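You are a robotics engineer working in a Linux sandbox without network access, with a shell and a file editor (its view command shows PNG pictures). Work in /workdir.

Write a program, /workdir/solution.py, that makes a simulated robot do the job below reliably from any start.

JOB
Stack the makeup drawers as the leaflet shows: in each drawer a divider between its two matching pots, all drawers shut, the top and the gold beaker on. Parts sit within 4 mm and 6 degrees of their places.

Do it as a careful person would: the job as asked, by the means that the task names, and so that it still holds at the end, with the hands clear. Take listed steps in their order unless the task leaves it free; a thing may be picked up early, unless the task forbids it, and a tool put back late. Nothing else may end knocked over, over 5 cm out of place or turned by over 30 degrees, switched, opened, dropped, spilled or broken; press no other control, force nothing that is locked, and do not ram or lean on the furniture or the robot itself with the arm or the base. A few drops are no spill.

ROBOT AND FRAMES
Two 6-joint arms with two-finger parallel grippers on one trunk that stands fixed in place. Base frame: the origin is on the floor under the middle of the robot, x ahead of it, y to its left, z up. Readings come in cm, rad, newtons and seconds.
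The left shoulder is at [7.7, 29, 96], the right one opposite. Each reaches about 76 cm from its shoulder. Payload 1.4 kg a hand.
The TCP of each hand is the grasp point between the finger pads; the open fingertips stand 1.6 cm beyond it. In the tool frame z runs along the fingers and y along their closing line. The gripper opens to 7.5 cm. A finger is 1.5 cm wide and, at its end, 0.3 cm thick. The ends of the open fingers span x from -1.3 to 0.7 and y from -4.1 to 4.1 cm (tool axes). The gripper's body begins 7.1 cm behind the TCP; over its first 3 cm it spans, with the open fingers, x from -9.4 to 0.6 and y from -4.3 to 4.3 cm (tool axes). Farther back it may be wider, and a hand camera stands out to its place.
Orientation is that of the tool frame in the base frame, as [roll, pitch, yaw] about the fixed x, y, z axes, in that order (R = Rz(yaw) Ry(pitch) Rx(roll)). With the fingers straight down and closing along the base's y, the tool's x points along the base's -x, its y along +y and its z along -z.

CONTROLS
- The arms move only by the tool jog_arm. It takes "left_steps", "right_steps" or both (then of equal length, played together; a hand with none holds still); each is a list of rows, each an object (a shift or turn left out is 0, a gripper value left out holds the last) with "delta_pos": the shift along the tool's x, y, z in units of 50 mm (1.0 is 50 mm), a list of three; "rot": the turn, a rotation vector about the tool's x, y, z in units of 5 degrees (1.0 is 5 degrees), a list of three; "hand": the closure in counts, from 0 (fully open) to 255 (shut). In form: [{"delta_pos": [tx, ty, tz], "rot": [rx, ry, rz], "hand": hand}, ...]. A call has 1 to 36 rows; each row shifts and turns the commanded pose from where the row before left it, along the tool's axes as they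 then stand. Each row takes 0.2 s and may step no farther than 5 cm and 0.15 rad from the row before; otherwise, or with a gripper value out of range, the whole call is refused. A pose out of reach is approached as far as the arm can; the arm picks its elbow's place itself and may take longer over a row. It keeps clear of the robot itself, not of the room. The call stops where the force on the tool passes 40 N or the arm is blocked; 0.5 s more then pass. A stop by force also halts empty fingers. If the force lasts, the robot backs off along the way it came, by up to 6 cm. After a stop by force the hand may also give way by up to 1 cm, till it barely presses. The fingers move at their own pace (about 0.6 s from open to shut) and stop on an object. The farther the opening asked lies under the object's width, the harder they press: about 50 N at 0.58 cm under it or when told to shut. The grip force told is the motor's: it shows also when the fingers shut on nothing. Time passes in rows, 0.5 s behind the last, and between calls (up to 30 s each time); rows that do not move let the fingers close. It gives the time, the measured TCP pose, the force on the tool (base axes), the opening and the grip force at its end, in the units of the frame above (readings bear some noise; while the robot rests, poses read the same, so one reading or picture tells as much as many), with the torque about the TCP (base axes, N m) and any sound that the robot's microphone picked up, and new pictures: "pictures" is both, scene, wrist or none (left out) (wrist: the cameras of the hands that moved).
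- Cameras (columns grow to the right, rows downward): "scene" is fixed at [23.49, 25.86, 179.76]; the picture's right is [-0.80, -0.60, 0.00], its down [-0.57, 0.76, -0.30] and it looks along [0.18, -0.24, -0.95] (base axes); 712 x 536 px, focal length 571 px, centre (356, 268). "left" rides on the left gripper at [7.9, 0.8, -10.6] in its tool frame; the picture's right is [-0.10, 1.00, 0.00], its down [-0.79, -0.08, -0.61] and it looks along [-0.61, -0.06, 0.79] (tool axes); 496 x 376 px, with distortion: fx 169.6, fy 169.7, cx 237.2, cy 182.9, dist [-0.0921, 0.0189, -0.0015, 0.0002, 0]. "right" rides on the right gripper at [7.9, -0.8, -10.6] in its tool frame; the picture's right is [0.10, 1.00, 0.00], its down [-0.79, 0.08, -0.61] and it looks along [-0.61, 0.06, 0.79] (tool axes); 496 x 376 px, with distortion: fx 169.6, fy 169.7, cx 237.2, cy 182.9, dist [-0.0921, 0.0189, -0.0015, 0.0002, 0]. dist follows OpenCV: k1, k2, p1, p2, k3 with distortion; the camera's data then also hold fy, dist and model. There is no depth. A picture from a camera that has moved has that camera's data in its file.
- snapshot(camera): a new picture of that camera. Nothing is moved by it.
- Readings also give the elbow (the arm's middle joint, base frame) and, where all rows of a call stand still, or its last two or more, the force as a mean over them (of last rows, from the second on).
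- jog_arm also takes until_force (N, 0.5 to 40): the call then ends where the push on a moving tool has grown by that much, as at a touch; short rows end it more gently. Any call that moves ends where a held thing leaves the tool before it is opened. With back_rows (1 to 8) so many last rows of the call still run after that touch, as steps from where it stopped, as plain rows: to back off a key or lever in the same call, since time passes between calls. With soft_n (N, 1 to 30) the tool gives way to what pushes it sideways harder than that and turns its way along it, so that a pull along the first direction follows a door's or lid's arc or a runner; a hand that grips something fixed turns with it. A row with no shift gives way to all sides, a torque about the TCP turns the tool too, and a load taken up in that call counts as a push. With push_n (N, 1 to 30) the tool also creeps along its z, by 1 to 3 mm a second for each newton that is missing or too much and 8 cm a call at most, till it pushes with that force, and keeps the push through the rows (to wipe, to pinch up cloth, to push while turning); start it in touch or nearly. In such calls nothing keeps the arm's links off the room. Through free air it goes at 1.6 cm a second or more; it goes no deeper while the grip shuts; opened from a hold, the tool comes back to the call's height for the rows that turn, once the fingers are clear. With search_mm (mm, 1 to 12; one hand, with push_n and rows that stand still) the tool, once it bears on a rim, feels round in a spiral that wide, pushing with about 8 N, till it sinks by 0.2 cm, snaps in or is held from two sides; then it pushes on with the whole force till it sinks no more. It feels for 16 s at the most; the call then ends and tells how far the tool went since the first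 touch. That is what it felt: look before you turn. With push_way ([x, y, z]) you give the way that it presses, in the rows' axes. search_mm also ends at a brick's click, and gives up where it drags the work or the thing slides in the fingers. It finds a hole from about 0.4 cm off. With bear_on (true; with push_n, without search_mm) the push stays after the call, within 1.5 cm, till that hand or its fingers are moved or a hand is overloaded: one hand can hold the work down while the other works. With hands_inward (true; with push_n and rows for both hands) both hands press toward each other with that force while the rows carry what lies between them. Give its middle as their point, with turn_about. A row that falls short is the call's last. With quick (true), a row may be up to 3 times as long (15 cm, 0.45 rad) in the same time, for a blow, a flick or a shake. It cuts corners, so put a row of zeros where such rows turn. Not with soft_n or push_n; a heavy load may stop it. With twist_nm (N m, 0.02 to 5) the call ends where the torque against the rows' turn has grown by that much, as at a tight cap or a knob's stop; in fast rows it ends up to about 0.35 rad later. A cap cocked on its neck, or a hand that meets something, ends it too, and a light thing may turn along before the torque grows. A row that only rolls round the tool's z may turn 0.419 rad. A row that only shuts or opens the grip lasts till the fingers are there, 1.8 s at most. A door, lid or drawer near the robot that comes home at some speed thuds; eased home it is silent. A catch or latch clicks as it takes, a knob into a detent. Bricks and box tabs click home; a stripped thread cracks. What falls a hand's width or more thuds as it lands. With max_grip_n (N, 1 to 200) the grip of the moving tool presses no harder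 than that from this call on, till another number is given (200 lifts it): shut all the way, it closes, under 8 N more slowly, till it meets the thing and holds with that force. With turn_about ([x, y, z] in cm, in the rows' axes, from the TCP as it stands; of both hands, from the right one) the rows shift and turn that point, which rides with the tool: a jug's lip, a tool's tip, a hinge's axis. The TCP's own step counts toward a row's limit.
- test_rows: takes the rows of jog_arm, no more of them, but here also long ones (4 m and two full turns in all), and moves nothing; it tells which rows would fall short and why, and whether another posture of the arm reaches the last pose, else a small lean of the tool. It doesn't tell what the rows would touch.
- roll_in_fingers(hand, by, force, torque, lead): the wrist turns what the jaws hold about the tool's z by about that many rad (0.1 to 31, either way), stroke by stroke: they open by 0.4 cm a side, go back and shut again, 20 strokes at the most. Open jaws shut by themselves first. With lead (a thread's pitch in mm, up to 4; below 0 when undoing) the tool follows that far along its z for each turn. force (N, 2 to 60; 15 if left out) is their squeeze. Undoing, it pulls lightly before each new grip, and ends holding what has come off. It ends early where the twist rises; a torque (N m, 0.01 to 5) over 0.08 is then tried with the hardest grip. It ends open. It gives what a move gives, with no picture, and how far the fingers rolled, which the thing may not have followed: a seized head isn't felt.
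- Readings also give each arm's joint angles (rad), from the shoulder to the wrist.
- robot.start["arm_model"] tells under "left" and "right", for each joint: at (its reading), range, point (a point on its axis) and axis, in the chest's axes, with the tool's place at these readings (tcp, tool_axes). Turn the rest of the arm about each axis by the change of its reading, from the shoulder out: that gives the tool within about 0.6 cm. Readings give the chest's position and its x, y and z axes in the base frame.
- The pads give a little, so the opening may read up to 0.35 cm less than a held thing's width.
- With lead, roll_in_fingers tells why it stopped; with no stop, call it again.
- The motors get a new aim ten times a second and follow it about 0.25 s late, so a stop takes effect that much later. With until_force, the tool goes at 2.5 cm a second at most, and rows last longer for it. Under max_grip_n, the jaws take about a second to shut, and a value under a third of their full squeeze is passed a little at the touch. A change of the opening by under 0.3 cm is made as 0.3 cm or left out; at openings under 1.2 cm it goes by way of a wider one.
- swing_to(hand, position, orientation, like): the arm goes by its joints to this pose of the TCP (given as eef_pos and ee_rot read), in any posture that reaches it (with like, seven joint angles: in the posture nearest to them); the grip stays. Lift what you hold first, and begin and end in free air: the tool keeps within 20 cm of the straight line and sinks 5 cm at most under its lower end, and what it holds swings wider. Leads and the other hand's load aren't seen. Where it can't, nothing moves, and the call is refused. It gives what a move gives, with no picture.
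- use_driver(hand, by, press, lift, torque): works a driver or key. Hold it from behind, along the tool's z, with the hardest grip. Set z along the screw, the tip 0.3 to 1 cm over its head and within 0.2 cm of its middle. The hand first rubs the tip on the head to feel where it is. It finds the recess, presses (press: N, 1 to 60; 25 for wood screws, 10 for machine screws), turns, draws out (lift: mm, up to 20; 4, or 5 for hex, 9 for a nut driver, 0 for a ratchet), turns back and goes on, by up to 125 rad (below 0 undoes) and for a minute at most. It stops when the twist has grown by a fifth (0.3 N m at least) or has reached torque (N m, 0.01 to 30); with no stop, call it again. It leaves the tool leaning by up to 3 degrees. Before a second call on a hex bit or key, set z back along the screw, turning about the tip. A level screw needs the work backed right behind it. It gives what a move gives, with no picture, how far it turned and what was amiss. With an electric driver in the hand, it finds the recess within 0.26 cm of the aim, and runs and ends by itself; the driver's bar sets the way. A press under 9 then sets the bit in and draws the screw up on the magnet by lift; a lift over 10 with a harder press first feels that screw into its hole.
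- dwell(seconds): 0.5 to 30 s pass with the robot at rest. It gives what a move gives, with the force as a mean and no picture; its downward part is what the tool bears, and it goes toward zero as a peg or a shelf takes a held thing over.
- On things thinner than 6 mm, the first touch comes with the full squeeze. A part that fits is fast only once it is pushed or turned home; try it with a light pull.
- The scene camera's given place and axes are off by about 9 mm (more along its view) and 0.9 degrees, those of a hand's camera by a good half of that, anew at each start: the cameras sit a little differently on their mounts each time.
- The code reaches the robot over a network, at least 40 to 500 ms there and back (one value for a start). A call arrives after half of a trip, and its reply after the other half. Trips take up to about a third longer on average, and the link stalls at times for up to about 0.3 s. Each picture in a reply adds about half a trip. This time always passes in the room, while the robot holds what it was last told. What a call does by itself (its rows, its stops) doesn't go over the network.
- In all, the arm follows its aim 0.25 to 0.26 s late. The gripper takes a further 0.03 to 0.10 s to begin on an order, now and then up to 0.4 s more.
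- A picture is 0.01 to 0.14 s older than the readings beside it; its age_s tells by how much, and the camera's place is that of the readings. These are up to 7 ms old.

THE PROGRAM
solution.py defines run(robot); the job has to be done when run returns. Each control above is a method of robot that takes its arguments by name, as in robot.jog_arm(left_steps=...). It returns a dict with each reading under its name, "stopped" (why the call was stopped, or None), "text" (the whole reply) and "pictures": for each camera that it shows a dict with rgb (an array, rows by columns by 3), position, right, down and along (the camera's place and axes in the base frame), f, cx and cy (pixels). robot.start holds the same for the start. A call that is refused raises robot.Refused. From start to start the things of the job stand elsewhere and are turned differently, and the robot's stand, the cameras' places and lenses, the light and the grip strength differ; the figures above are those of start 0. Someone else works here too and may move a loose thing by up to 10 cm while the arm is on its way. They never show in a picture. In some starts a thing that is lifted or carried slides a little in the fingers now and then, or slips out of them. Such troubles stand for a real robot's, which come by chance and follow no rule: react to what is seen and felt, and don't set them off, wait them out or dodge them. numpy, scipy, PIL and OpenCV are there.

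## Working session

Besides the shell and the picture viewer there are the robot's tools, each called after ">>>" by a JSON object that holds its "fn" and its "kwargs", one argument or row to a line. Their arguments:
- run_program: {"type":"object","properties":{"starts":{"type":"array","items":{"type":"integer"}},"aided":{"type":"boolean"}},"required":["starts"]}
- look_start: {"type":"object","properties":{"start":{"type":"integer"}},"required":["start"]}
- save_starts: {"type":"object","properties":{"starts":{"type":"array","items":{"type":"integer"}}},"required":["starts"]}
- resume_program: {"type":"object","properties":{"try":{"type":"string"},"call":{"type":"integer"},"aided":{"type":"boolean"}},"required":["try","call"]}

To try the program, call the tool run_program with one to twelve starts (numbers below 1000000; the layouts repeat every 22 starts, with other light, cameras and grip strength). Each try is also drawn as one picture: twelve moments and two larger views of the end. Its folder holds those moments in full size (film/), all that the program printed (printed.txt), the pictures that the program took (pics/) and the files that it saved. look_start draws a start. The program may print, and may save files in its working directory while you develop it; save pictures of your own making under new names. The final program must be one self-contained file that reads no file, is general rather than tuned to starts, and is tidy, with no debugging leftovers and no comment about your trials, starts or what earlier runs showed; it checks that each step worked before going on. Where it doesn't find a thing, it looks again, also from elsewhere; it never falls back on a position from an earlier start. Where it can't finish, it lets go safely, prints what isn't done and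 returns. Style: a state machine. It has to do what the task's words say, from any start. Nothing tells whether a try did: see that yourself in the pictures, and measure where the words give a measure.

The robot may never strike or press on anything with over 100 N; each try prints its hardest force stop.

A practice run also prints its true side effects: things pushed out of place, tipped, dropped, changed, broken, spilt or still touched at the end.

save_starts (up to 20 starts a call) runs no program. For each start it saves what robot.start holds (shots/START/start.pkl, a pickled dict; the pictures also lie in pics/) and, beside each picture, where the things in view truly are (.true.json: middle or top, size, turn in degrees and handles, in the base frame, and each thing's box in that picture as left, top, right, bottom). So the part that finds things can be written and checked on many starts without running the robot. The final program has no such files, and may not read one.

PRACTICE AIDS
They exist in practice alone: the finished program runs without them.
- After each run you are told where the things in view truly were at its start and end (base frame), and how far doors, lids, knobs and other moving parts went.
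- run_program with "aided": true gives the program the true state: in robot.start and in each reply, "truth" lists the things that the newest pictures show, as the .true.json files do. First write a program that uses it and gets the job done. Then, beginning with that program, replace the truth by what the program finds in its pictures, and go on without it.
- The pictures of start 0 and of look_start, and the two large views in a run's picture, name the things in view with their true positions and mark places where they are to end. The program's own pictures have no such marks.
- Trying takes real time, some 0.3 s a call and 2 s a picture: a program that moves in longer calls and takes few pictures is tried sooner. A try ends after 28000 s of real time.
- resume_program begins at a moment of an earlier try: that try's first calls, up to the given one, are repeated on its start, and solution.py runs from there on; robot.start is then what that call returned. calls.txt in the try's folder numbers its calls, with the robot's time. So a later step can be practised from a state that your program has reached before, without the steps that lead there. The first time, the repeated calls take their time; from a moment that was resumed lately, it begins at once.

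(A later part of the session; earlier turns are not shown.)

```bash
cd /workdir; cat src/a_basics.py src/b_shapes.py
```

```text
"""Builds the drawer tower of the leaflet with a two-armed robot.

Parts are found in the scene picture and followed in the hand cameras by their edges. One Kalman
filter holds the parts' poses together with the errors of both arms and all cameras. A state
machine fetches each part, guides it home by sight, and checks the result before it goes on.
Lengths are in cm and angles in rad. A pose is a 4 x 4 matrix, a twist is (shift, turn).
"""
import itertools

import cv2
import numpy as np
from scipy.spatial.transform import Rotation

DEG = np.pi / 180
X, Y, Z = np.eye(3)
MAT_TOP = 74.8
TABLE_TOP = 74.0


# ---------------------------------------------------------------------------------- geometry

def turn(vector):
    """Rotation matrices of one or many rotation vectors."""
    vector = np.array(vector, float)
    return Rotation.from_rotvec(vector.reshape(-1, 3)).as_matrix().reshape(vector.shape + (3,))


def spin(axis, angle):
    return turn(np.multiply.outer(angle, axis))


def pose(rotation=np.eye(3), place=(0, 0, 0)):
    """One pose, or an array of poses where rotation or place is an array."""
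    place = np.asarray(place, float)
    result = np.zeros(np.broadcast_shapes(rotation.shape[:-2], place.shape[:-1]) + (4, 4))
    result[..., :3, :3], result[..., :3, 3], result[..., 3, 3] = rotation, place, 1
    return result


def shift(x=0.0, y=0.0, z=0.0):
    return pose(place=(x, y, z))


def raised(T, height):
    return pose(T[..., :3, :3], T[..., :3, 3] + np.multiply.outer(height, Z))


def inverse(T):
    back = np.swapaxes(T[..., :3, :3], -1, -2)
    return pose(back, -(back @ T[..., :3, 3:])[..., 0])


def carry(T, points):
    """The points (n x 3) as moved by one pose or by each of many."""
    return points @ np.swapaxes(T[..., :3, :3], -1, -2) + T[..., None, :3, 3]


def from_twist(twist):
    return pose(turn(twist[..., 3:]), twist[..., :3])


def to_twist(T):
    return np.r_[T[:3, 3], Rotation.from_matrix(T[:3, :3]).as_rotvec()]


def adjoint(T):
    """Maps a twist in the frame T to the frame that T is given in."""
    result = np.kron(np.eye(2), T[:3, :3])
    result[:3, 3:] = np.cross(T[:3, 3], T[:3, :3].T).T
    return result


def yaw_of(T):
    return np.arctan2(T[1, 0], T[0, 0])


def tilt_of(T):
    return np.arccos(np.clip(T[2, 2], -1, 1))


def length(vectors):
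    return np.linalg.norm(vectors, axis=-1)


def nearest_rotation(matrix):
    u, _, v = np.linalg.svd(matrix)
    return u @ v


def spread(shifts, turns):
    """Standard deviations of a twist from those of its shifts and of its turns in degrees."""
    return np.r_[np.ones(3) * shifts, np.ones(3) * turns * DEG]


def line(start, end, step, turn_step=0.1):
    """Evenly spaced poses on the straight way from one pose to another, without the first."""
    twist = to_twist(inverse(start) @ end)
    count = int(max(length(twist[:3]) / step, length(twist[3:]) / turn_step)) + 1
    return list(start @ from_twist(np.outer(np.arange(1, count + 1) / count, twist)))


class Filter:
    """Mean and covariance of all that is estimated."""

    def __init__(self, size=320):
        self.mean = np.zeros(size)
        self.cov = np.zeros((size, size))
        self.used = 0

    def add(self, sd):
        slot = slice(self.used, self.used + len(sd))
        self.used = slot.stop
        self.reset(slot, sd)
        return slot

    def reset(self, slot, sd):
        self.fade(slot, 0, np.diag(np.square(sd)))

    def fade(self, slot, keep, fresh):
        """Keeps a share of the values in the slot and adds a fresh covariance."""
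        self.mean[slot] *= keep
        self.cov[slot] *= keep
        self.cov[:, slot] *= keep
        self.cov[slot, slot] += fresh

    def remap(self, slot, matrix):
        self.mean[slot] = matrix @ self.mean[slot]
        self.cov[slot] = matrix @ self.cov[slot]
        self.cov[:, slot] = self.cov[:, slot] @ matrix.T

    def jacobian(self, slot, block):
        result = np.zeros((len(block), len(self.mean)))
        result[:, slot] = block
        return result

    def spread_of(self, jacobian):
        return jacobian @ self.cov @ jacobian.T

    def absorb(self, jacobian, before, change, after):
        """A quantity with the covariance `before` was found to differ by `change`, now with `after`."""
        gain = np.linalg.solve(before, jacobian @ self.cov).T
        self.mean += gain @ change
        self.cov -= gain @ (before - after) @ gain.T
        self.cov = (self.cov + self.cov.T) / 2


# ---------------------------------------------------------------------------------- the parts' shapes
# A part's origin is the middle of its foot, x runs along its front and the front faces -y.

LEVEL = 4.6
PLINTH = 1.2
FRAME_FLOOR = 0.4
DRAWER_FLOOR = 0.26


def outline(corners, z):
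    return [((*a, z), (*b, z)) for a, b in zip(corners, corners[1:] + corners[:1])]


def uprights(corners, low, high):
    return [((*corner, low), (*corner, high)) for corner in corners]


def oblong(x, y, middle=(0, 0)):
    return [(middle[0] + i * x, middle[1] + j * y) for i, j in ((-1, -1), (1, -1), (1, 1), (-1, 1))]


def ring(radius, middle=(0, 0), count=36):
    angles = np.arange(count) * 2 * np.pi / count
    return list(zip(middle[0] + radius * np.cos(angles), middle[1] + radius * np.sin(angles)))


def block_edges(corners, low, high):
    return outline(corners, low) + outline(corners, high) + uprights(corners, low, high)


def round_solids(radius, low, high):
    return [((-radius * np.cos(a), -radius * np.sin(a), low), (radius * np.cos(a), radius * np.sin(a), high))
            for a in np.array([18, 45, 72]) * DEG]


def patch(xs, ys, z):
    return [(x, y, z) for x in xs for y in ys]


class Shape:
    """Edges and colour patches to see a part by, and solid boxes to keep clear of."""

    def __init__(self, edges, solids, patches, turns=1):
        edges = np.array(edges, float)
        along = edges[:, 1] - edges[:, 0]
        counts = np.maximum(1, (length(along) / 0.35).astype(int))
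        share = np.concatenate([np.arange(1, n + 1) / (n + 1) for n in counts])
        owner = np.repeat(np.arange(len(edges)), counts)
        self.points = edges[owner, 0] + along[owner] * share[:, None]
        self.directions = along[owner] / length(along[owner])[:, None]
        self.solids = np.array(solids, float)
        self.size = np.abs(self.solids).max((0, 1))
        self.foot = np.array([(*corner, 0) for corner in oblong(*self.solids[:, 1, :2].max(0))])
        xs, ys = (np.linspace(-half, half, int(half) + 2) for half in self.size[:2])
        self.underside = np.array(patch(xs, ys, 0))
        self.patches = {colour: np.array(points, float) for colour, points in patches.items()}
        self.turns = turns

    def depth_in(self, points, margin):
        """How far points would have to rise to clear the solids, when those are wider by the margin."""
        depth = np.full(points.shape[:-1], -np.inf)
        near = (np.abs(points[..., :2]) < self.size[:2] + margin).all(-1)
        close = points[near][:, None]
        over = ((close[..., :2] > self.solids[:, 0, :2] - margin) & (close[..., :2] < self.solids[:, 1, :2] + margin))
        depth[near] = np.where(over.all(-1), self.solids[:, 1, 2] - close[..., 2], -np.inf).max(-1)
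        return depth

    def hides(self, points, eye, margin):
        """Which of the points lie behind a solid that has grown by the margin."""
        ray = eye - points
        ray = np.where(np.abs(ray) < 1e-9, 1e-9, ray)
        near = (self.solids[:, None, 0] - margin - points) / ray
        far = (self.solids[:, None, 1] + margin - points) / ray
        enter, leave = np.minimum(near, far).max(-1), np.maximum(near, far).min(-1)
        return ((leave > np.maximum(enter, 0)) & (enter < 1)).any(0)


def drawer_shape():
    x, y, z, wall = 5.78, 3.885, 3.48, 0.265
    inside = oblong(x - wall, y - wall)
    edges = (block_edges(oblong(x, y), 0, z) + outline(inside, z) + outline(inside, DRAWER_FLOOR)
             + outline(oblong(0.55, 0.45, (0, -5)), 1.6))
    solids = [((-x, -y, 0), (x, y, DRAWER_FLOOR)), ((-x, -y, 0), (wall - x, y, z)), ((x - wall, -y, 0), (x, y, z)),
              ((-x, -y, 0), (x, wall - y, z)), ((-x, y - wall, 0), (x, y, z)),
              ((-0.52, -y, 0), (0.52, -3.25, 3.2)), ((-0.52, 3.25, 0), (0.52, y, 3.2)),
              ((-0.4, -5.4, 1.2), (0.4, -4.6, 2.0))]
    return Shape(edges, solids, {'own': patch((-4.6, -2, 2, 4.6), (-2.8, 0, 2.8), z),
                                 'brass': patch((-0.25, 0, 0.25), (-5.2, -4.9), 2.0)})


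def frame_shape(foot=0.0):
    x, y, z, side, back, floor = 7.07, 4.235, foot + 4.5, 1.19, 0.58, foot + FRAME_FLOOR
    walls = [(-x, -y), (side - x, -y), (side - x, y - back), (x - side, y - back), (x - side, -y),
             (x, -y), (x, y), (-x, y)]
    edges = (outline(walls, z) + uprights(walls, floor, z) + outline(oblong(x, y), foot)
             + outline(walls[1:5], floor))
    solids = [((-x, -y, foot), (x, y, floor)), ((-x, -y, foot), (side - x, y, z)),
              ((x - side, -y, foot), (x, y, z)), ((-x, y - back, foot), (x, y, z))]
    solids += [((pin - 0.25, -1.72, z), (pin + 0.25, -1.22, z + 0.85)) for pin in (-6.5, 6.5)]
    patches = {'own': patch((-6.5, 6.5), (-3.5, 0.5, 2, 3.5), z) + patch((-4, 0, 4), (-2, 2), floor)}
    if foot:
        edges += outline(oblong(7.81, 5.01), 0) + outline(oblong(7.81, 5.01), foot - 0.1)
        solids.append(((-7.81, -5.01, 0), (7.81, 5.01, foot - 0.1)))
        patches['white'] = (patch((-6, -3, 0, 3, 6), (-4.7, 4.7), foot) + patch((-7.5, 7.5), (-3, 0, 3), foot))
    return Shape(edges, solids, patches)


def top_shape():
    x, y, z, fin = 7.08, 4.26, 1.28, 3.62
    edges = (block_edges(oblong(x, y), 0, z) + block_edges(oblong(0.275, 2.95), z, fin)
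             + outline(ring(2.28, (-3.3, 0)), z) + outline(oblong(2.22, 3.21, (3.3, 0)), z))
    solids = [((-x, -y, 0), (x, y, z)), ((-0.275, -2.95, 0), (0.275, 2.95, fin))]
    return Shape(edges, solids, {'own': patch((-6.3, -3.3, 3.3, 6.3), (-3.5, 0, 3.5), z)})


def divider_shape():
    x, y, z = 0.2, 3.55, 3.1
    return Shape(block_edges(oblong(x, y), 0, z), [((-x, -y, 0), (x, y, z))],
                 {'own': patch((0,), (-3.1, -2.4, -1.7, 1.7, 2.4, 3.1), z)}, turns=2)


def rack_shape():
    x, y, z = 5.2, 2.0, 1.0
    return Shape(block_edges(oblong(x, y), 0, z), [((-x, -y, 0), (x, y, z))],
                 {'own': patch((-2.6, -1.4, 1.4, 2.6), (-1.3, 0, 1.3), z),
                  'green': patch((-6.5, -2, 2, 6.5), (-4.5, 4.5), 0)}, turns=2)


def pot_shape():
    radius, z = 1.92, 2.67
    return Shape(outline(ring(radius), z), round_solids(radius, 0, z),
                 {'own': [(*point, z) for point in ring(1.4, count=12)]}, turns=24)


def beaker_shape():
    radius, z = 2.15, 7.0
    return Shape(outline(ring(radius), z) + outline(ring(radius - 0.25), z), round_solids(radius - 0.25, 0, z),
                 {'own': [(*point, z) for point in ring(1.5, count=12)]}, turns=24)


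SHAPES = {'base': frame_shape(PLINTH), 'frame': frame_shape(), 'top': top_shape(), 'drawer': drawer_shape(),
          'rack': rack_shape(), 'divider': divider_shape(), 'pot': pot_shape(), 'beaker': beaker_shape()}
```

```bash
cd /workdir; cat src/b_view.py src/c_arm.py
```

```text
# ---------------------------------------------------------------------------------- pictures

EDGE_BLURS = (6, 4, 2.5, 1.3)
EDGE_BINS = 12
EDGE_NOISE = 1.0
MAT_COLOUR = np.float32([116, 132, 112])
# The least and the greatest hue, saturation and brightness.
COLOURS = {'yellow': ((39, 0.35, 0.15), (66, 1, 9)), 'blue': ((190, 0.25, 0.15), (230, 1, 9)),
           'pink': ((315, 0.18, 0.25), (355, 0.65, 9)), 'wood': ((25, 0.345, 0.1), (39, 0.7, 9)),
           'gold': ((14, 0.58, 0.02), (50, 1, 9)), 'brass': ((22, 0.33, 0.1), (62, 1, 9)),
           'white': ((0, 0, 0.42), (360, 0.17, 9)), 'black': ((0, 0, 0), (360, 0.5, 0.3)),
           'green': ((80, 0.08, 0.2), (150, 0.3, 9))}


class View:
    """One picture with its lens, and the searches for edges and colours in it."""

    def __init__(self, picture):
        self.image = self.balanced(picture['rgb'].astype(np.float32))
        self.size = np.array(self.image.shape[1::-1])
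        self.focal = np.array([picture['f'], picture.get('fy', picture['f'])])
        self.middle = np.array([picture['cx'], picture['cy']])
        self.distortion = list(picture.get('dist', (0, 0, 0, 0)))[:4]
        axes = np.array([picture['right'], picture['down'], picture['along']]).T
        self.told = pose(nearest_rotation(axes), picture['position'])
        self.covered = np.zeros(self.image.shape[:2], np.uint8)
        self.hsv = cv2.cvtColor(cv2.GaussianBlur(self.image, (0, 0), 0.7) / 255, cv2.COLOR_RGB2HSV)
        self.ridges, self.maps, self.masks = None, {}, {}
        self.random = np.random.default_rng(0)

    @staticmethod
    def balanced(image):
        """The picture with its colour cast and brightness set by the green mat."""
        small = cv2.resize(image, None, fx=0.25, fy=0.25, interpolation=cv2.INTER_AREA)
        mat = cv2.inRange(cv2.cvtColor(small / 255, cv2.COLOR_RGB2HSV), (55, 0.07, 0.25), (185, 0.35, 0.95)) > 0
        return image * (MAT_COLOUR / np.median(small[mat], axis=0)) if mat.mean() > 0.008 else image

    def project(self, points):
        """Pixels of points that are given in the camera's frame."""
        depth = np.maximum(points[..., 2], 0.5)
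        x, y = points[..., 0] / depth, points[..., 1] / depth
        k1, k2, p1, p2 = self.distortion
        r2 = x * x + y * y
        scale = 1 + r2 * (k1 + k2 * r2) + 2 * (p1 * y + p2 * x)
        return np.stack([x * scale + p2 * r2, y * scale + p1 * r2], -1) * self.focal + self.middle

    def rays(self, pixels):
        lens = np.array([[self.focal[0], 0, self.middle[0]], [0, self.focal[1], self.middle[1]], [0, 0, 1]])
        flat = cv2.undistortPoints(np.float64(pixels).reshape(-1, 1, 2), lens, np.float64(self.distortion))
        return np.c_[flat[:, 0], np.ones(len(flat))]

    def cells(self, pixels):
        cell = np.clip(pixels + 0.5, 0, self.size - 1).astype(int)
        return cell[..., 1], cell[..., 0]

    def shows(self, points):
        pixels = self.project(points)
        inside = (pixels > 5).all(-1) & (pixels < self.size - 6).all(-1) & (points[..., 2] > 2.5)
        return inside & (self.covered[self.cells(pixels)] == 0)

    def cover(self, points):
        """Leaves the outline of these points out of all searches."""
        hull = cv2.convexHull(np.clip(self.project(points), -2000, 2000).round().astype(np.int32))
        cv2.fillConvexPoly(self.covered, hull, 1)
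        cv2.polylines(self.covered, [hull], True, 1, 5)

    def colour_mask(self, colour):
        if colour not in self.masks:
            self.masks[colour] = cv2.inRange(self.hsv, *np.float64(COLOURS[colour]))
        return self.masks[colour]

    def has_colour(self, colour, points):
        return self.colour_mask(colour)[self.cells(self.project(points))] > 0

    def normals(self, points, directions):
        pixels = self.project(points)
        along = self.project(points + 0.05 * directions) - pixels
        along /= length(along)[..., None] + 1e-9
        return pixels, along[..., ::-1] * (1, -1)

    def edge_map(self, blur):
        """For each direction, how near each pixel is to an edge that runs that way."""
        if self.ridges is None:
            light = np.log(cv2.GaussianBlur(self.image, (0, 0), 0.8) + 12)
            light = 1.5 * light - 0.92 * light.mean(2, keepdims=True)
            dx, dy = (cv2.Sobel(light, cv2.CV_32F, i, 1 - i) / 8 for i in (1, 0))
            even, odd = (dx * dx - dy * dy).sum(2), 2 * (dx * dy).sum(2)
            power, angle = np.hypot(even, odd), np.arctan2(odd, even) / 2
            row, column = np.indices(power.shape, dtype=np.float32)
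            strength = power / (power + 0.04 ** 2) * (self.covered == 0)
            for way in (-1, 1):
                strength *= power >= cv2.remap(power, column + way * np.cos(angle), row + way * np.sin(angle),
                                               cv2.INTER_LINEAR)
            self.ridges = [strength * np.cos(angle - k * np.pi / EDGE_BINS) ** 16 for k in range(EDGE_BINS)]
        if blur not in self.maps:
            disc = cv2.getStructuringElement(cv2.MORPH_ELLIPSE, (2 * int(blur) + 1,) * 2)
            maps = np.array([cv2.GaussianBlur(cv2.dilate(ridge, disc), (0, 0), 0.6 * blur) for ridge in self.ridges])
            self.maps[blur] = maps - 0.6 * maps.mean(0)
        return self.maps[blur]

    def edge_bins(self, points, directions):
        normal = self.normals(points, directions)[1]
        return np.round(np.arctan2(normal[..., 1], normal[..., 0]) / np.pi * EDGE_BINS).astype(int) % EDGE_BINS

    def edge_score(self, points, bins, blur):
        return self.edge_map(blur)[(bins, *self.cells(self.project(points)))].mean(-1)

    def pixel_jacobian(self, T, points):
        """How the pixels of a body at T move with a twist in its own frame (n x 2 x 6)."""
        pixels = self.project(carry(T @ from_twist(np.eye(7, 6) * 1e-4), points))
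        return np.moveaxis(pixels[:6] - pixels[6], 0, -1) / 1e-4

    def seek(self, T, points, directions, cov):
        """The twist, likely under cov, that best lays a body's edges on the picture's. A wide search."""
        chosen = self.random.permutation(len(points))[:140]
        points, directions, root = points[chosen], directions[chosen], np.linalg.cholesky(cov)
        moves = (self.pixel_jacobian(T, points) @ root).reshape(-1, 6)
        stiffness = moves.T @ moves / len(points)
        doubt = np.sqrt(np.trace(stiffness))
        if doubt < 1.2:
            return np.zeros(6)
        bins = self.edge_bins(carry(T, points), directions @ T[:3, :3].T)
        trials = self.random.normal(size=(int(np.clip(250 * doubt, 500, 5000)), 6)) * 1.2
        trials[0] = 0
        for blur in np.repeat([blur for blur in EDGE_BLURS if blur < max(doubt, 2.6)], 2):
            score = self.edge_score(carry(T @ from_twist(trials @ root.T), points), bins, blur)
            best = trials[np.argsort(0.004 * (trials ** 2).sum(1) - score)[:30]]
            scatter = np.linalg.cholesky(np.linalg.inv(stiffness / (0.35 * blur) ** 2 + 4 * np.eye(6)))
            trials = np.repeat(best, int(np.clip(3 * doubt, 15, 50)), 0)
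            trials = np.vstack([best, trials + self.random.normal(size=trials.shape) @ scatter.T])
        return root @ best[0]

    def nearest_edges(self, pixels, normals, reach):
        """How far along each normal the next edge lies, and its contrast."""
        offsets = np.arange(-reach - 1, reach + 1.01, 0.5)
        profile = 0
        for aside in (-1.5, 0, 1.5):
            where = (pixels + aside * normals[:, ::-1] * (1, -1))[:, None] + normals[:, None] * offsets[:, None]
            profile = profile + cv2.remap(self.image, where.astype(np.float32), None, cv2.INTER_CUBIC) / 3
        slope, offsets = length(profile[:, 2:] - profile[:, :-2]), offsets[2:-2]
        before, here, after = slope[:, :-2], slope[:, 1:-1], slope[:, 2:]
        merit = ((here > before) & (here >= after)) * np.sqrt(here) * np.exp(-0.5 * (offsets / (0.6 * reach)) ** 2)
        pick = np.arange(len(pixels)), merit.argmax(1)
        between = (before - after)[pick] / np.minimum((before - 2 * here + after)[pick], -1e-6) / 4
        return offsets[pick[1]] + np.clip(between, -0.25, 0.25), here[pick] * (merit[pick] > 0)

    def refine(self, T, points, directions, cov, twist):
        """Fits a body's edges closely. Returns its twist from T and that twist's covariance."""
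        prior = np.linalg.inv(cov)
        for reach in (3, 3, 2, 2, 2):
            now = T @ from_twist(twist)
            pixels, normals = self.normals(carry(now, points), directions @ now[:3, :3].T)
            miss, contrast = self.nearest_edges(pixels, normals, reach)
            slopes = np.einsum('ni,nij->nj', normals, self.pixel_jacobian(now, points))
            trust = np.clip((contrast - 4) / 20, 0, 1) ** 2 / EDGE_NOISE ** 2
            step = np.zeros(6)
            for _ in range(4):
                weights = trust / (1 + ((miss - slopes @ step) / (0.25 * reach)) ** 2)
                after = np.linalg.inv(prior + slopes.T @ (slopes * weights[:, None]))
                step = after @ (slopes.T @ (weights * miss) - prior @ twist)
            twist = twist + step
        return twist, after



# ---------------------------------------------------------------------------------- arms

FINGERS_DOWN = np.diag([-1.0, 1.0, -1.0])
FULL_OPENING = 7.5


# One finger as rings of corners from its tip back, with its pad in the plane y = 0.
FINGER = np.array([[(front, 0, z), (min(front, 0.55), thick, z), (back, 0.2, z), (back, 0, z)]
                   for z, front, back, thick in ((1.65, 0.4, -0.75, 0.2), (-1.35, 0.75, -3.1, 0.55),
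                                                 (-5.1, 0.9, -5.6, 2.2))])


def fingers(points, opening):
    """Points of one finger, placed on both fingers of the tool."""
    return np.stack([(points + Y * opening / 2) * (1, side, 1) for side in (-1, 1)])


def hand_points(opening):
    """Points on the fingers, the gripper's body and the camera, in the tool's frame."""
    along = np.r_[0:1:7j, 1.25:2:4j]
    rings = np.apply_along_axis(lambda values: np.interp(along, range(3), values), 0, FINGER)
    across = np.linspace(0, 1, 5)[:, None, None, None]
    finger = (rings[:, :2] * (1 - across) + rings[:, :1:-1] * across).reshape(-1, 3)
    body = patch(np.r_[-9.4:0.9:9j], np.r_[-4.4:4.4:8j], -6.6)
    for z in (-8.5, -10.5, -13, -16):
        body += patch((-9.4, 0.9), np.r_[-4.4:4.4:6j], z) + patch((-7, -4.4, -2), (-4.4, 4.4), z)
    camera = [point for z in (-9.6, -12.8) for point in patch((3, 5, 7, 8.5, 10), (-2, 0, 2), z)]
    return np.vstack([*fingers(finger, opening), body, camera])


class Stopped(Exception):
    """The robot ended a move early."""


class Linkage:
    """Kinematics of one arm. Angles count from the posture with upright upper arm and fingers down."""

    AXES = np.array([Z, Y, Y, Y, X, Z])

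    def __init__(self, start, side):
        model, joints = start['arm_model'][side], [0, 1, 3, 4, 5, 6]
        upright = np.array([0, 0, 1, 1, 1, 0]) * np.pi / 2
        chest = pose(np.array(start['chest axes']).T, start['chest position'])
        moved, points, signs = chest, [], []
        for joint, reading, own_axis in zip(joints, upright, self.AXES):
            point, axis = np.array(model['point'][joint]), np.array(model['axis'][joint])
            points.append(carry(moved, point[None])[0])
            signs.append(np.sign(moved[:3, :3] @ axis @ own_axis))
            rotation = spin(axis / length(axis), reading - model['at'][joint])
            moved = moved @ pose(rotation, point - rotation @ point)
        points[4] = points[5] = np.r_[points[5][:2], points[4][2]]
        self.foot = points[0]
        self.links = np.diff(points + [carry(moved, np.array([model['tcp']]))[0]], axis=0)
        self.limits = np.sort((np.array(model['range'])[joints] - upright[:, None]) * np.c_[signs])

    def forward(self, angles):
        """The tool's pose, and the twist that each joint gives it per rad."""
        T, twists = pose(place=self.foot), []
        for axis, rotation, link in zip(self.AXES, turn(self.AXES * np.c_[angles]), self.links):
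            along = T[:3, :3] @ axis
            twists.append(np.r_[np.cross(T[:3, 3], along), along])
            T = T @ pose(rotation, rotation @ link)
        return T @ pose(FINGERS_DOWN), np.array(twists).T

    def solve(self, T):
        """Joint angles for tool poses, and how much farther the arm could stretch."""
        neck, upper, fore, hand, _, tool = self.links
        rotation = T[..., :3, :3] @ FINGERS_DOWN
        wrist = T[..., :3, 3] - rotation @ tool - self.foot
        heading = np.arctan2(wrist[..., 1], wrist[..., 0])
        cos, sin = np.cos(heading)[..., None], np.sin(heading)[..., None]
        ahead = cos * rotation[..., 0, :] + sin * rotation[..., 1, :]
        aside = cos * rotation[..., 1, :] - sin * rotation[..., 0, :]
        pitch = np.arctan2(ahead[..., 2], rotation[..., 2, 2])
        out = length(wrist[..., :2]) - neck[0] - hand[2] * np.sin(pitch)
        up = wrist[..., 2] - neck[2] - hand[2] * np.cos(pitch)
        a, b, span = length(upper), length(fore), np.hypot(out, up)
        bend = np.arccos(np.clip((span ** 2 - a * a - b * b) / (2 * a * b), -1, 1))
        shoulder = np.arctan2(out, up) - np.arctan2(b * np.sin(bend), a + b * np.cos(bend))
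        elbow = bend - np.arctan2(fore[0], fore[2])
        angles = np.stack([heading, shoulder, elbow, pitch - shoulder - elbow,
                           -np.arcsin(np.clip(aside[..., 2], -1, 1)),
                           np.arctan2(aside[..., 0], aside[..., 1])], -1)
        return angles, a + b - span


class Arm:
    """One arm: sends it rows, and tells where its tool and camera truly are."""

    USUAL_ANGLES = np.array([0, 0.55, -0.2, -0.55, 0, 0])
    PLAY = 0.125 * DEG

    def __init__(self, robot, side, estimate):
        self.robot, self.side, self.estimate = robot, side, estimate
        self.linkage = Linkage(robot.start, side)
        # Joint errors are an offset, a gain and a ripple, plus a drift that changes with each move.
        self.joint_slot = estimate.add(np.r_[2, 2, 2, 2.5, 2.5, 2.5, [1.2] * 6, [0.3] * 12] * DEG)
        self.drift_slot = estimate.add(np.full(6, 0.1 * DEG))
        self.foot_slot = estimate.add(spread(0.8, 0.5))
        self.mount_slot = estimate.add(spread(1.0, 0.4))
        self.reading = self.aim = self.pose_in(robot.start)
        self.angles = self.linkage.solve(self.reading)[0]
        self.opening = robot.start[side + '_width']
        self.mount = inverse(self.reading) @ View(robot.start['pictures'][side]).told
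        self.lag = 0.0
        self.sag = -0.4 * Z
        self.held = None

    def pose_in(self, reply):
        rotation = Rotation.from_euler('xyz', reply[self.side + '_ee_rot']).as_matrix()
        return pose(rotation, reply[self.side + '_eef_pos'])

    def joint_terms(self, angles):
        return np.stack([np.ones_like(angles), angles - self.USUAL_ANGLES, np.sin(2 * angles), np.cos(2 * angles)], -2)

    def joint_errors(self, angles):
        mean = self.estimate.mean
        smooth = (self.joint_terms(angles) * mean[self.joint_slot].reshape(4, 6)).sum(-2)
        return smooth + mean[self.drift_slot] + self.lag * np.eye(6)[0]

    def foot_error(self):
        foot = pose(place=self.linkage.foot)
        return foot @ from_twist(self.estimate.mean[self.foot_slot]) @ inverse(foot)

    def locate(self):
        """The true pose of the tool, and its Jacobian in the filter."""
        T, twists = self.linkage.forward(self.angles + self.joint_errors(self.angles))
        by_term = np.hstack([twists * terms for terms in self.joint_terms(self.angles)])
        jacobian = self.estimate.jacobian(self.joint_slot, by_term)
        jacobian[:, self.drift_slot], jacobian[:, self.foot_slot] = twists, adjoint(pose(place=self.linkage.foot))
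        return self.foot_error() @ T, jacobian

    @property
    def tool(self):
        return self.locate()[0]

    def camera(self):
        T, jacobian = self.locate()
        T = T @ self.mount @ from_twist(self.estimate.mean[self.mount_slot])
        jacobian[:, self.mount_slot] = adjoint(T)
        return T, jacobian

    def angles_for(self, goals):
        """What the joints read when the tool is truly at the goals, and the slack to the limits of reach."""
        true, spare = self.linkage.solve(inverse(self.foot_error()) @ goals)
        angles = true - self.joint_errors(true - self.joint_errors(true))
        low, high = self.linkage.limits.T
        return angles, np.minimum(np.minimum(angles - low, high - angles).min(-1), spare / 12)

    def reading_for(self, goal):
        return self.linkage.forward(self.angles_for(goal)[0])[0]

    def take_in(self, reply):
        self.reading = self.pose_in(reply)
        self.opening = reply[self.side + '_width']
        angles = self.linkage.solve(self.reading)[0]
        keep = np.exp(-np.abs(angles - self.angles).sum() / 0.6)
        jitter = np.hypot([0.06, 0.04, 0.04, 0.05, 0.05, 0.08], 0.1 * (1 - keep)) * DEG
        self.estimate.fade(self.drift_slot, 0.8 * keep, np.diag(jitter ** 2))
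        self.lag = np.clip(self.lag - (angles[0] - self.angles[0]), -self.PLAY, self.PLAY)
        self.angles = angles

    def play(self, aims, opening=None, look=False, **options):
        """Runs through commanded poses, one row each. Returns the last reply."""
        rows = []
        for aim in list(aims) + [aims[-1]] * look:
            twist = to_twist(inverse(self.aim) @ aim)
            rows.append({'delta_pos': (twist[:3] / 5).tolist(), 'rot': (twist[3:] / DEG / 5).tolist()})
            self.aim = aim
        if opening is not None:
            rows[0]['hand'] = int(round(255 * (1 - min(opening, FULL_OPENING) / FULL_OPENING)))
        while rows:
            now, rows = rows[:36], rows[36:]
            if look and not rows:
                options['pictures'] = 'wrist'
            reply = self.robot.jog_arm(**{self.side + '_steps': now}, **options)
            self.take_in(reply)
            if reply['stopped']:
                self.aim = pose(place=-self.sag) @ self.reading
                raise Stopped(reply['stopped'])
        return reply

    def aim_at(self, goal, gain=1.0):
        """The commanded pose that should take the tool this share of the way to a true pose nearby."""
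        return self.aim @ from_twist(gain * to_twist(inverse(self.reading) @ self.reading_for(goal)))

    def move(self, goal, step=1.0, gain=1.0, **options):
        """Moves straight toward a true pose, at so many cm a row."""
        return self.play(line(self.aim, self.aim_at(goal, gain), step, 0.05 * step), **options)

    def sweep(self, path, **options):
        """Moves through a list of true poses in free air."""
        aims = [self.aim]
        for goal in path:
            aims += line(aims[-1], pose(place=-self.sag) @ self.reading_for(goal), 3.5, 0.13)
        reply = self.play(aims[1:] + aims[-1:], **options)
        self.sag += 0.5 * (self.reading[:3, 3] - self.aim[:3, 3] - self.sag)
        return reply
```

```bash
cd /workdir; cat src/d_world.py
```

```text
# ---------------------------------------------------------------------------------- what is where

DRAWER_COLOURS = ('yellow', 'blue', 'pink')
TABLE_GRID = np.stack(np.meshgrid(np.arange(12, 80, 0.5), np.arange(-66, 66, 0.5), MAT_TOP), -1).reshape(-1, 3)
SLIDE = spread((0.05, 0.01, 0.05), np.array([0.1, 0.6, 0.1]))
FEWEST_POINTS = 16
GOOD_MATCH = 0.22
SURE_MATCH = 0.3
MODEL_ERROR = np.diag(spread(0.015, 0.1) ** 2)


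class Part:
    """A part of the job. Its pose is kept relative to its holder: an arm, the tower's base or the room."""

    def __init__(self, kind, colour, estimate):
        self.kind, self.colour, self.shape, self.estimate = kind, colour, SHAPES[kind], estimate
        self.patches = [(colour if name == 'own' else name, points) for name, points in self.shape.patches.items()]
        self.slot = estimate.add(np.zeros(6))
        self.holder = self.rest = None
        self.facing = 0.0

    def __str__(self):
        return f'{self.colour} {self.kind}'

    @property
    def found(self):
        return self.rest is not None

    @property
    def relative(self):
        return self.rest @ from_twist(self.estimate.mean[self.slot])

    @property
    def pose(self):
        return self.locate()[0]

    def locate(self):
        T, jacobian = self.holder.locate() if self.holder else (np.eye(4), np.zeros((6, len(self.estimate.mean))))
        T = T @ self.relative
        jacobian[:, self.slot] = adjoint(T)
        return T, jacobian

    def put(self, T, sd, holder=None):
        self.holder, self.rest = holder, inverse(holder.locate()[0]) @ T if holder else T
        self.estimate.reset(self.slot, sd)

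    def doubt(self, sd, frame=np.eye(4)):
        """Allows for an unseen move, with standard deviations in a frame on the part."""
        self.estimate.fade(self.slot, 1, adjoint(frame) @ np.diag(np.square(sd)) @ adjoint(frame).T)

    def relabel(self, angle):
        """Turns the part's own axes about its upright."""
        self.rest = self.rest @ pose(spin(Z, angle))
        self.estimate.remap(self.slot, adjoint(pose(spin(Z, -angle))))


class World:
    """The parts, and how pictures improve what is known of them and of the cameras."""

    def __init__(self, robot):
        self.robot, self.estimate = robot, Filter()
        self.arms = [Arm(robot, side, self.estimate) for side in ('left', 'right')]
        self.scene_slot = self.estimate.add(spread((0.9, 0.9, 1.5), 0.9))
        self.scene_told = View(robot.start['pictures']['scene']).told
        self.mat_rays = None
        kinds = [('base', 'wood'), ('top', 'wood'), ('frame', 'wood'), ('frame', 'wood')]
        kinds += [('drawer', colour) for colour in DRAWER_COLOURS] + [('beaker', 'gold'), ('rack', 'black')]
        kinds += [('pot', colour) for colour in DRAWER_COLOURS * 2] + [('divider', 'white')] * 3
        self.parts = [Part(kind, colour, self.estimate) for kind, colour in kinds]
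        self.base, self.rack = self.parts[0], self.parts[kinds.index(('rack', 'black'))]

    def known(self):
        return [part for part in self.parts if part.found]

    def scene_camera(self):
        T = self.scene_told @ from_twist(self.estimate.mean[self.scene_slot])
        return T, self.estimate.jacobian(self.scene_slot, adjoint(T))

    # The mat

    def find_mat(self, view):
        green = cv2.morphologyEx(view.colour_mask('green'), cv2.MORPH_OPEN, np.ones((5, 5)))
        table = np.zeros_like(green)
        table[view.cells(view.project(carry(inverse(view.told), TABLE_GRID)))] = 1
        green &= cv2.dilate(table, np.ones((9, 9)))
        _, labels, stats, _ = cv2.connectedComponentsWithStats(green)
        pieces = [i for i in range(1, len(stats)) if stats[i, 4] > 0.05 * stats[1:, 4].max()]
        if pieces:
            self.mat_rays = view.rays(cv2.convexHull(cv2.findNonZero(np.isin(labels, pieces).astype(np.uint8))))

    def on_mat(self, shape, T, margin):
        """Whether the whole foot of a shape stands on the mat, for one pose or for each of many."""
        eye = self.scene_camera()[0]
        rays = self.mat_rays @ eye[:3, :3].T
        rim = eye[:2, 3] + rays[:, :2] * (MAT_TOP - eye[2, 3]) / rays[:, 2:]
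        middle, size, angle = cv2.minAreaRect(rim.astype(np.float32))
        mat = pose(spin(Z, angle * DEG), (*middle, 0))
        return (np.abs(carry(inverse(mat) @ T, shape.foot)[..., :2]) < np.array(size) / 2 - margin).all((-1, -2))

    def lay(self, part, T, sd, turn_sd):
        """Notes a part as standing near T: level if it is all on the mat, else perhaps over the mat's edge."""
        level = self.on_mat(part.shape, T, 0.3)
        foot = MAT_TOP + 0.4 * (part.kind == 'divider') - 0.3 * (not level)
        height, tilt = (0.04, 0.25) if level else (0.3, 4)
        part.put(pose(spin(Z, yaw_of(T)), (*T[:2, 3], foot)), spread((sd, sd, height), np.r_[tilt, tilt, turn_sd]))

    # Following parts by their edges

    def in_sight(self, view, eye, part, T, points):
        """Which of a part's points a camera can see, if the part stands at T."""
        seen = view.shows(carry(inverse(eye) @ T, points))
        seen &= ~part.shape.hides(points, (inverse(T) @ eye)[:3, 3], -0.02)
        for other in self.known():
            if other is not part and seen.any():
                back = inverse(other.pose)
                if length((back @ T)[:3, 3]) < 24:
                    seen[seen] = ~other.shape.hides(carry(back @ T, points[seen]), (back @ eye)[:3, 3], 0.03)
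        return seen

    def colour_share(self, view, eye, part, T):
        """How much of the part shows the colour that it should have."""
        shares = [1.0]
        for colour, points in part.patches:
            points = points[self.in_sight(view, eye, part, T, points + 0.05 * Z)]
            if len(points) > 1:
                shares.append(1.5 * view.has_colour(colour, carry(inverse(eye) @ T, points)).mean())
        return min(shares)

    def relation(self, camera, part):
        """The part's pose in the camera's frame, with the Jacobian and covariance of its twist."""
        (eye, eye_jacobian), (T, jacobian) = camera(), part.locate()
        jacobian = adjoint(inverse(T)) @ (jacobian - eye_jacobian)
        return inverse(eye) @ T, jacobian, self.estimate.spread_of(jacobian) + MODEL_ERROR

    def fit(self, view, eye, part, T, cov):
        """Looks for the part near the pose T. Returns its twist from there, the covariance and a merit."""
        shape, relative = part.shape, inverse(eye) @ T
        seen = self.in_sight(view, eye, part, T, shape.points)
        if seen.sum() < FEWEST_POINTS:
            return None
        twist = view.seek(relative, shape.points[seen], shape.directions[seen], cov)
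        if length(twist) > 0.2:
            seen = self.in_sight(view, eye, part, T @ from_twist(twist), shape.points)
        if seen.sum() < FEWEST_POINTS:
            return None
        points, directions = shape.points[seen], shape.directions[seen]
        twist, after = view.refine(relative, points, directions, cov, twist)
        relative = relative @ from_twist(twist)
        points, directions = carry(relative, points), directions @ relative[:3, :3].T
        merit = view.edge_score(points, view.edge_bins(points, directions), EDGE_BLURS[-1])
        return twist, after, merit * min(1, 0.2 + self.colour_share(view, eye, part, eye @ relative))

    def follow(self, view, camera, part):
        """Improves the estimates by one part in one picture. Returns how well it matched, None if not in sight."""
        _, jacobian, cov = self.relation(camera, part)
        result = self.fit(view, camera()[0], part, part.pose, cov)
        if result is None:
            return None
        twist, after, merit = result
        if part.shape.turns == 1 and part.facing < 0.3:
            reverse = self.fit(view, camera()[0], part, part.pose @ from_twist(twist) @ pose(spin(Z, np.pi)),
                               np.diag(spread(0.1, 1) ** 2))
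            if reverse and max(merit, reverse[2]) > SURE_MATCH:
                part.facing += merit - reverse[2]
            if part.facing < -0.02:
                part.facing *= -1
                part.relabel(np.pi)
                return self.follow(view, camera, part)
        if merit > GOOD_MATCH:
            self.estimate.absorb(jacobian, cov, twist, after)
        return merit

    def align(self, view, camera):
        """Roughly corrects a camera's pose by all standing parts at once."""
        eye = camera()[0]
        sight = [(part, self.in_sight(view, eye, part, part.pose, part.shape.points)) for part in self.known()
                 if not isinstance(part.holder, Arm) and length(part.pose[:3, 3] - eye[:3, 3]) < 48]
        if sum(seen.sum() for _, seen in sight) < 100:
            return
        anchor = max(sight, key=lambda pair: pair[1].sum())[0]
        relative, jacobian, cov = self.relation(camera, anchor)
        if np.trace(cov[:3, :3]) < 0.45 ** 2:
            return
        moves = [(inverse(anchor.pose) @ part.pose, part.shape, seen) for part, seen in sight]
        points = np.vstack([carry(T, shape.points[seen]) for T, shape, seen in moves])
        directions = np.vstack([shape.directions[seen] @ T[:3, :3].T for T, shape, seen in moves])
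        twist = view.seek(relative, points, directions, cov)
        after = np.linalg.inv(np.linalg.inv(cov) + np.diag(spread(0.25, 0.8) ** -2))
        self.estimate.absorb(jacobian, cov, twist, after)

    def hand_view(self, arm, reply):
        """The picture of an arm's camera, with the gripper left out."""
        view = View(reply['pictures'][arm.side])
        to_eye = inverse(arm.camera()[0]) @ arm.tool
        for piece in (FINGER[:2], FINGER[1:]):
            for finger in fingers(piece.reshape(-1, 3), arm.opening):
                view.cover(carry(to_eye, finger))
        view.cover(carry(to_eye, np.array([(x, y, z) for x, y in oblong(3.2, 6.2, (-2.2, 0)) for z in (-5.4, -16)])))
        return view

    def find_fingers(self, arm, reply):
        """Measures where the camera sits on the gripper by the outline of the open fingers."""
        view = View(reply['pictures'][arm.side])
        share = np.linspace(0.03, 0.97, 14)[:, None, None]
        starts, ends = FINGER[[0, 0, 1, 1], [1, 3, 1, 3]], FINGER[[1, 1, 2, 2], [1, 3, 1, 3]]
        points = fingers((starts + (ends - starts) * share).reshape(-1, 3), arm.opening).reshape(-1, 3)
        directions = fingers(np.tile(ends - starts, (len(share), 1)), 0).reshape(-1, 3)
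        directions /= length(directions)[:, None]
        (eye, eye_jacobian), (tool, jacobian) = arm.camera(), arm.locate()
        jacobian = adjoint(inverse(tool)) @ (jacobian - eye_jacobian)
        cov, relative = self.estimate.spread_of(jacobian) + np.diag(spread(0.04, 0.01) ** 2), inverse(eye) @ tool
        twist, after = view.refine(relative, points, directions, cov, view.seek(relative, points, directions, cov))
        self.estimate.absorb(jacobian, cov, twist, after)

    def observe(self, view, camera):
        """Follows all parts that a picture shows, the nearest first. Returns how well each matched."""
        self.align(view, camera)
        eye = camera()[0][:3, 3]
        near = sorted(self.known(), key=lambda part: length(part.pose[:3, 3] - eye) - part.shape.size[0])
        return {part: self.follow(view, camera, part) for part in near if length(part.pose[:3, 3] - eye) < 36}

    def look(self, arm, reply):
        """Takes in the picture that came with a move. Returns it, and how well each part matched."""
        view, held = self.hand_view(arm, reply), arm.held
        if held:
            held.doubt(SLIDE, inverse(held.relative))
        merits = self.observe(view, arm.camera)
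        if held and (merits[held] or 0) < SURE_MATCH:
            held.doubt(10 * SLIDE, inverse(held.relative))
            merits[held] = self.follow(view, arm.camera, held)
        return view, merits

    # Finding parts anywhere on the table

    def guesses(self, view, eye, part):
        """The few poses on the table at which the picture looks most like the part."""
        shape, to_eye = part.shape, inverse(eye)
        if part.kind == 'divider':
            slots = [self.rack.pose @ shift(x, 0, 0.4) for x in (-4, 0, 4) if self.rack.found]
            return [T for T in slots if all(length(other.pose[:3, 3] - T[:3, 3]) > 1.5
                                            for other in self.known() if other.kind == 'divider')]
        tops = carry(to_eye, TABLE_GRID + shape.patches['own'][0, 2] * Z)
        coloured = (view.shows(tops) & view.has_colour(part.colour, tops)).reshape(264, -1).astype(np.float32)
        near = cv2.blur(coloured, (5, 5)).ravel() > 0.4
        places = TABLE_GRID[near & (length(tops) < 0.22 * view.focal[0] + 15)]
        for other in self.known():
            if other is not part and not isinstance(other.holder, Arm):
                places = places[(np.abs(carry(inverse(other.pose), places)[:, :2]) > other.shape.size[:2] + 0.8).any(1)]
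        yaws = np.arange(0, 360 / shape.turns, 7.5 if shape.turns < 24 else 360) * DEG
        poses = pose(spin(Z, yaws)[:, None], places).reshape(-1, 4, 4)
        shares = [view.has_colour(colour, carry(to_eye @ poses, points)).mean(-1) for colour, points in part.patches]
        order = np.argsort(-sum(shares))
        order = order[shares[0][order] > 0.6][:8000]
        poses, share = poses[order], sum(shares)[order]
        upper = np.flatnonzero(shape.points[:, 2] >= shape.patches['own'][0, 2] - 0.01)
        upper = upper[::len(upper) // 70 + 1]
        points = carry(to_eye @ poses, shape.points[upper])
        bins = view.edge_bins(points, shape.directions[upper] @ np.swapaxes((to_eye @ poses)[:, :3, :3], 1, 2))
        poses = poses[np.argsort(-view.edge_score(points, bins, 2.5) - 0.4 * share)]
        best = []
        while len(poses) and len(best) < 8:
            best.append(poses[0])
            poses = poses[(length(poses[:, :3, 3] - poses[0, :3, 3]) > 2) | (poses[:, :3, 0] @ poses[0, :3, 0] < 0.8)]
        return best

    def search(self, view, camera, part):
        """Searches the whole picture for a part that isn't where it was thought to be."""
        eye, results = camera()[0], []
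        part.holder, part.rest, part.facing = None, None, 0.0
        for T in self.guesses(view, eye, part):
            tilt = 1 if self.on_mat(part.shape, T, 0.3) else 4
            cov = np.diag(spread((0.35, 0.35, 0.6), np.r_[tilt, tilt, 4]) ** 2)
            result = self.fit(view, eye, part, T, cov)
            if result:
                results.append((result[2], T @ from_twist(result[0])))
        merit, T = max(results, key=lambda result: result[0], default=(0, None))
        if merit > SURE_MATCH:
            self.lay(part, T, 2.5, 10)
            relative, jacobian, cov = self.relation(camera, part)
            seen = self.in_sight(view, eye, part, T, part.shape.points)
            twist = to_twist(inverse(part.pose) @ T)
            self.estimate.absorb(jacobian, cov, *view.refine(relative, part.shape.points[seen],
                                                             part.shape.directions[seen], cov, twist))
        return part.found
```

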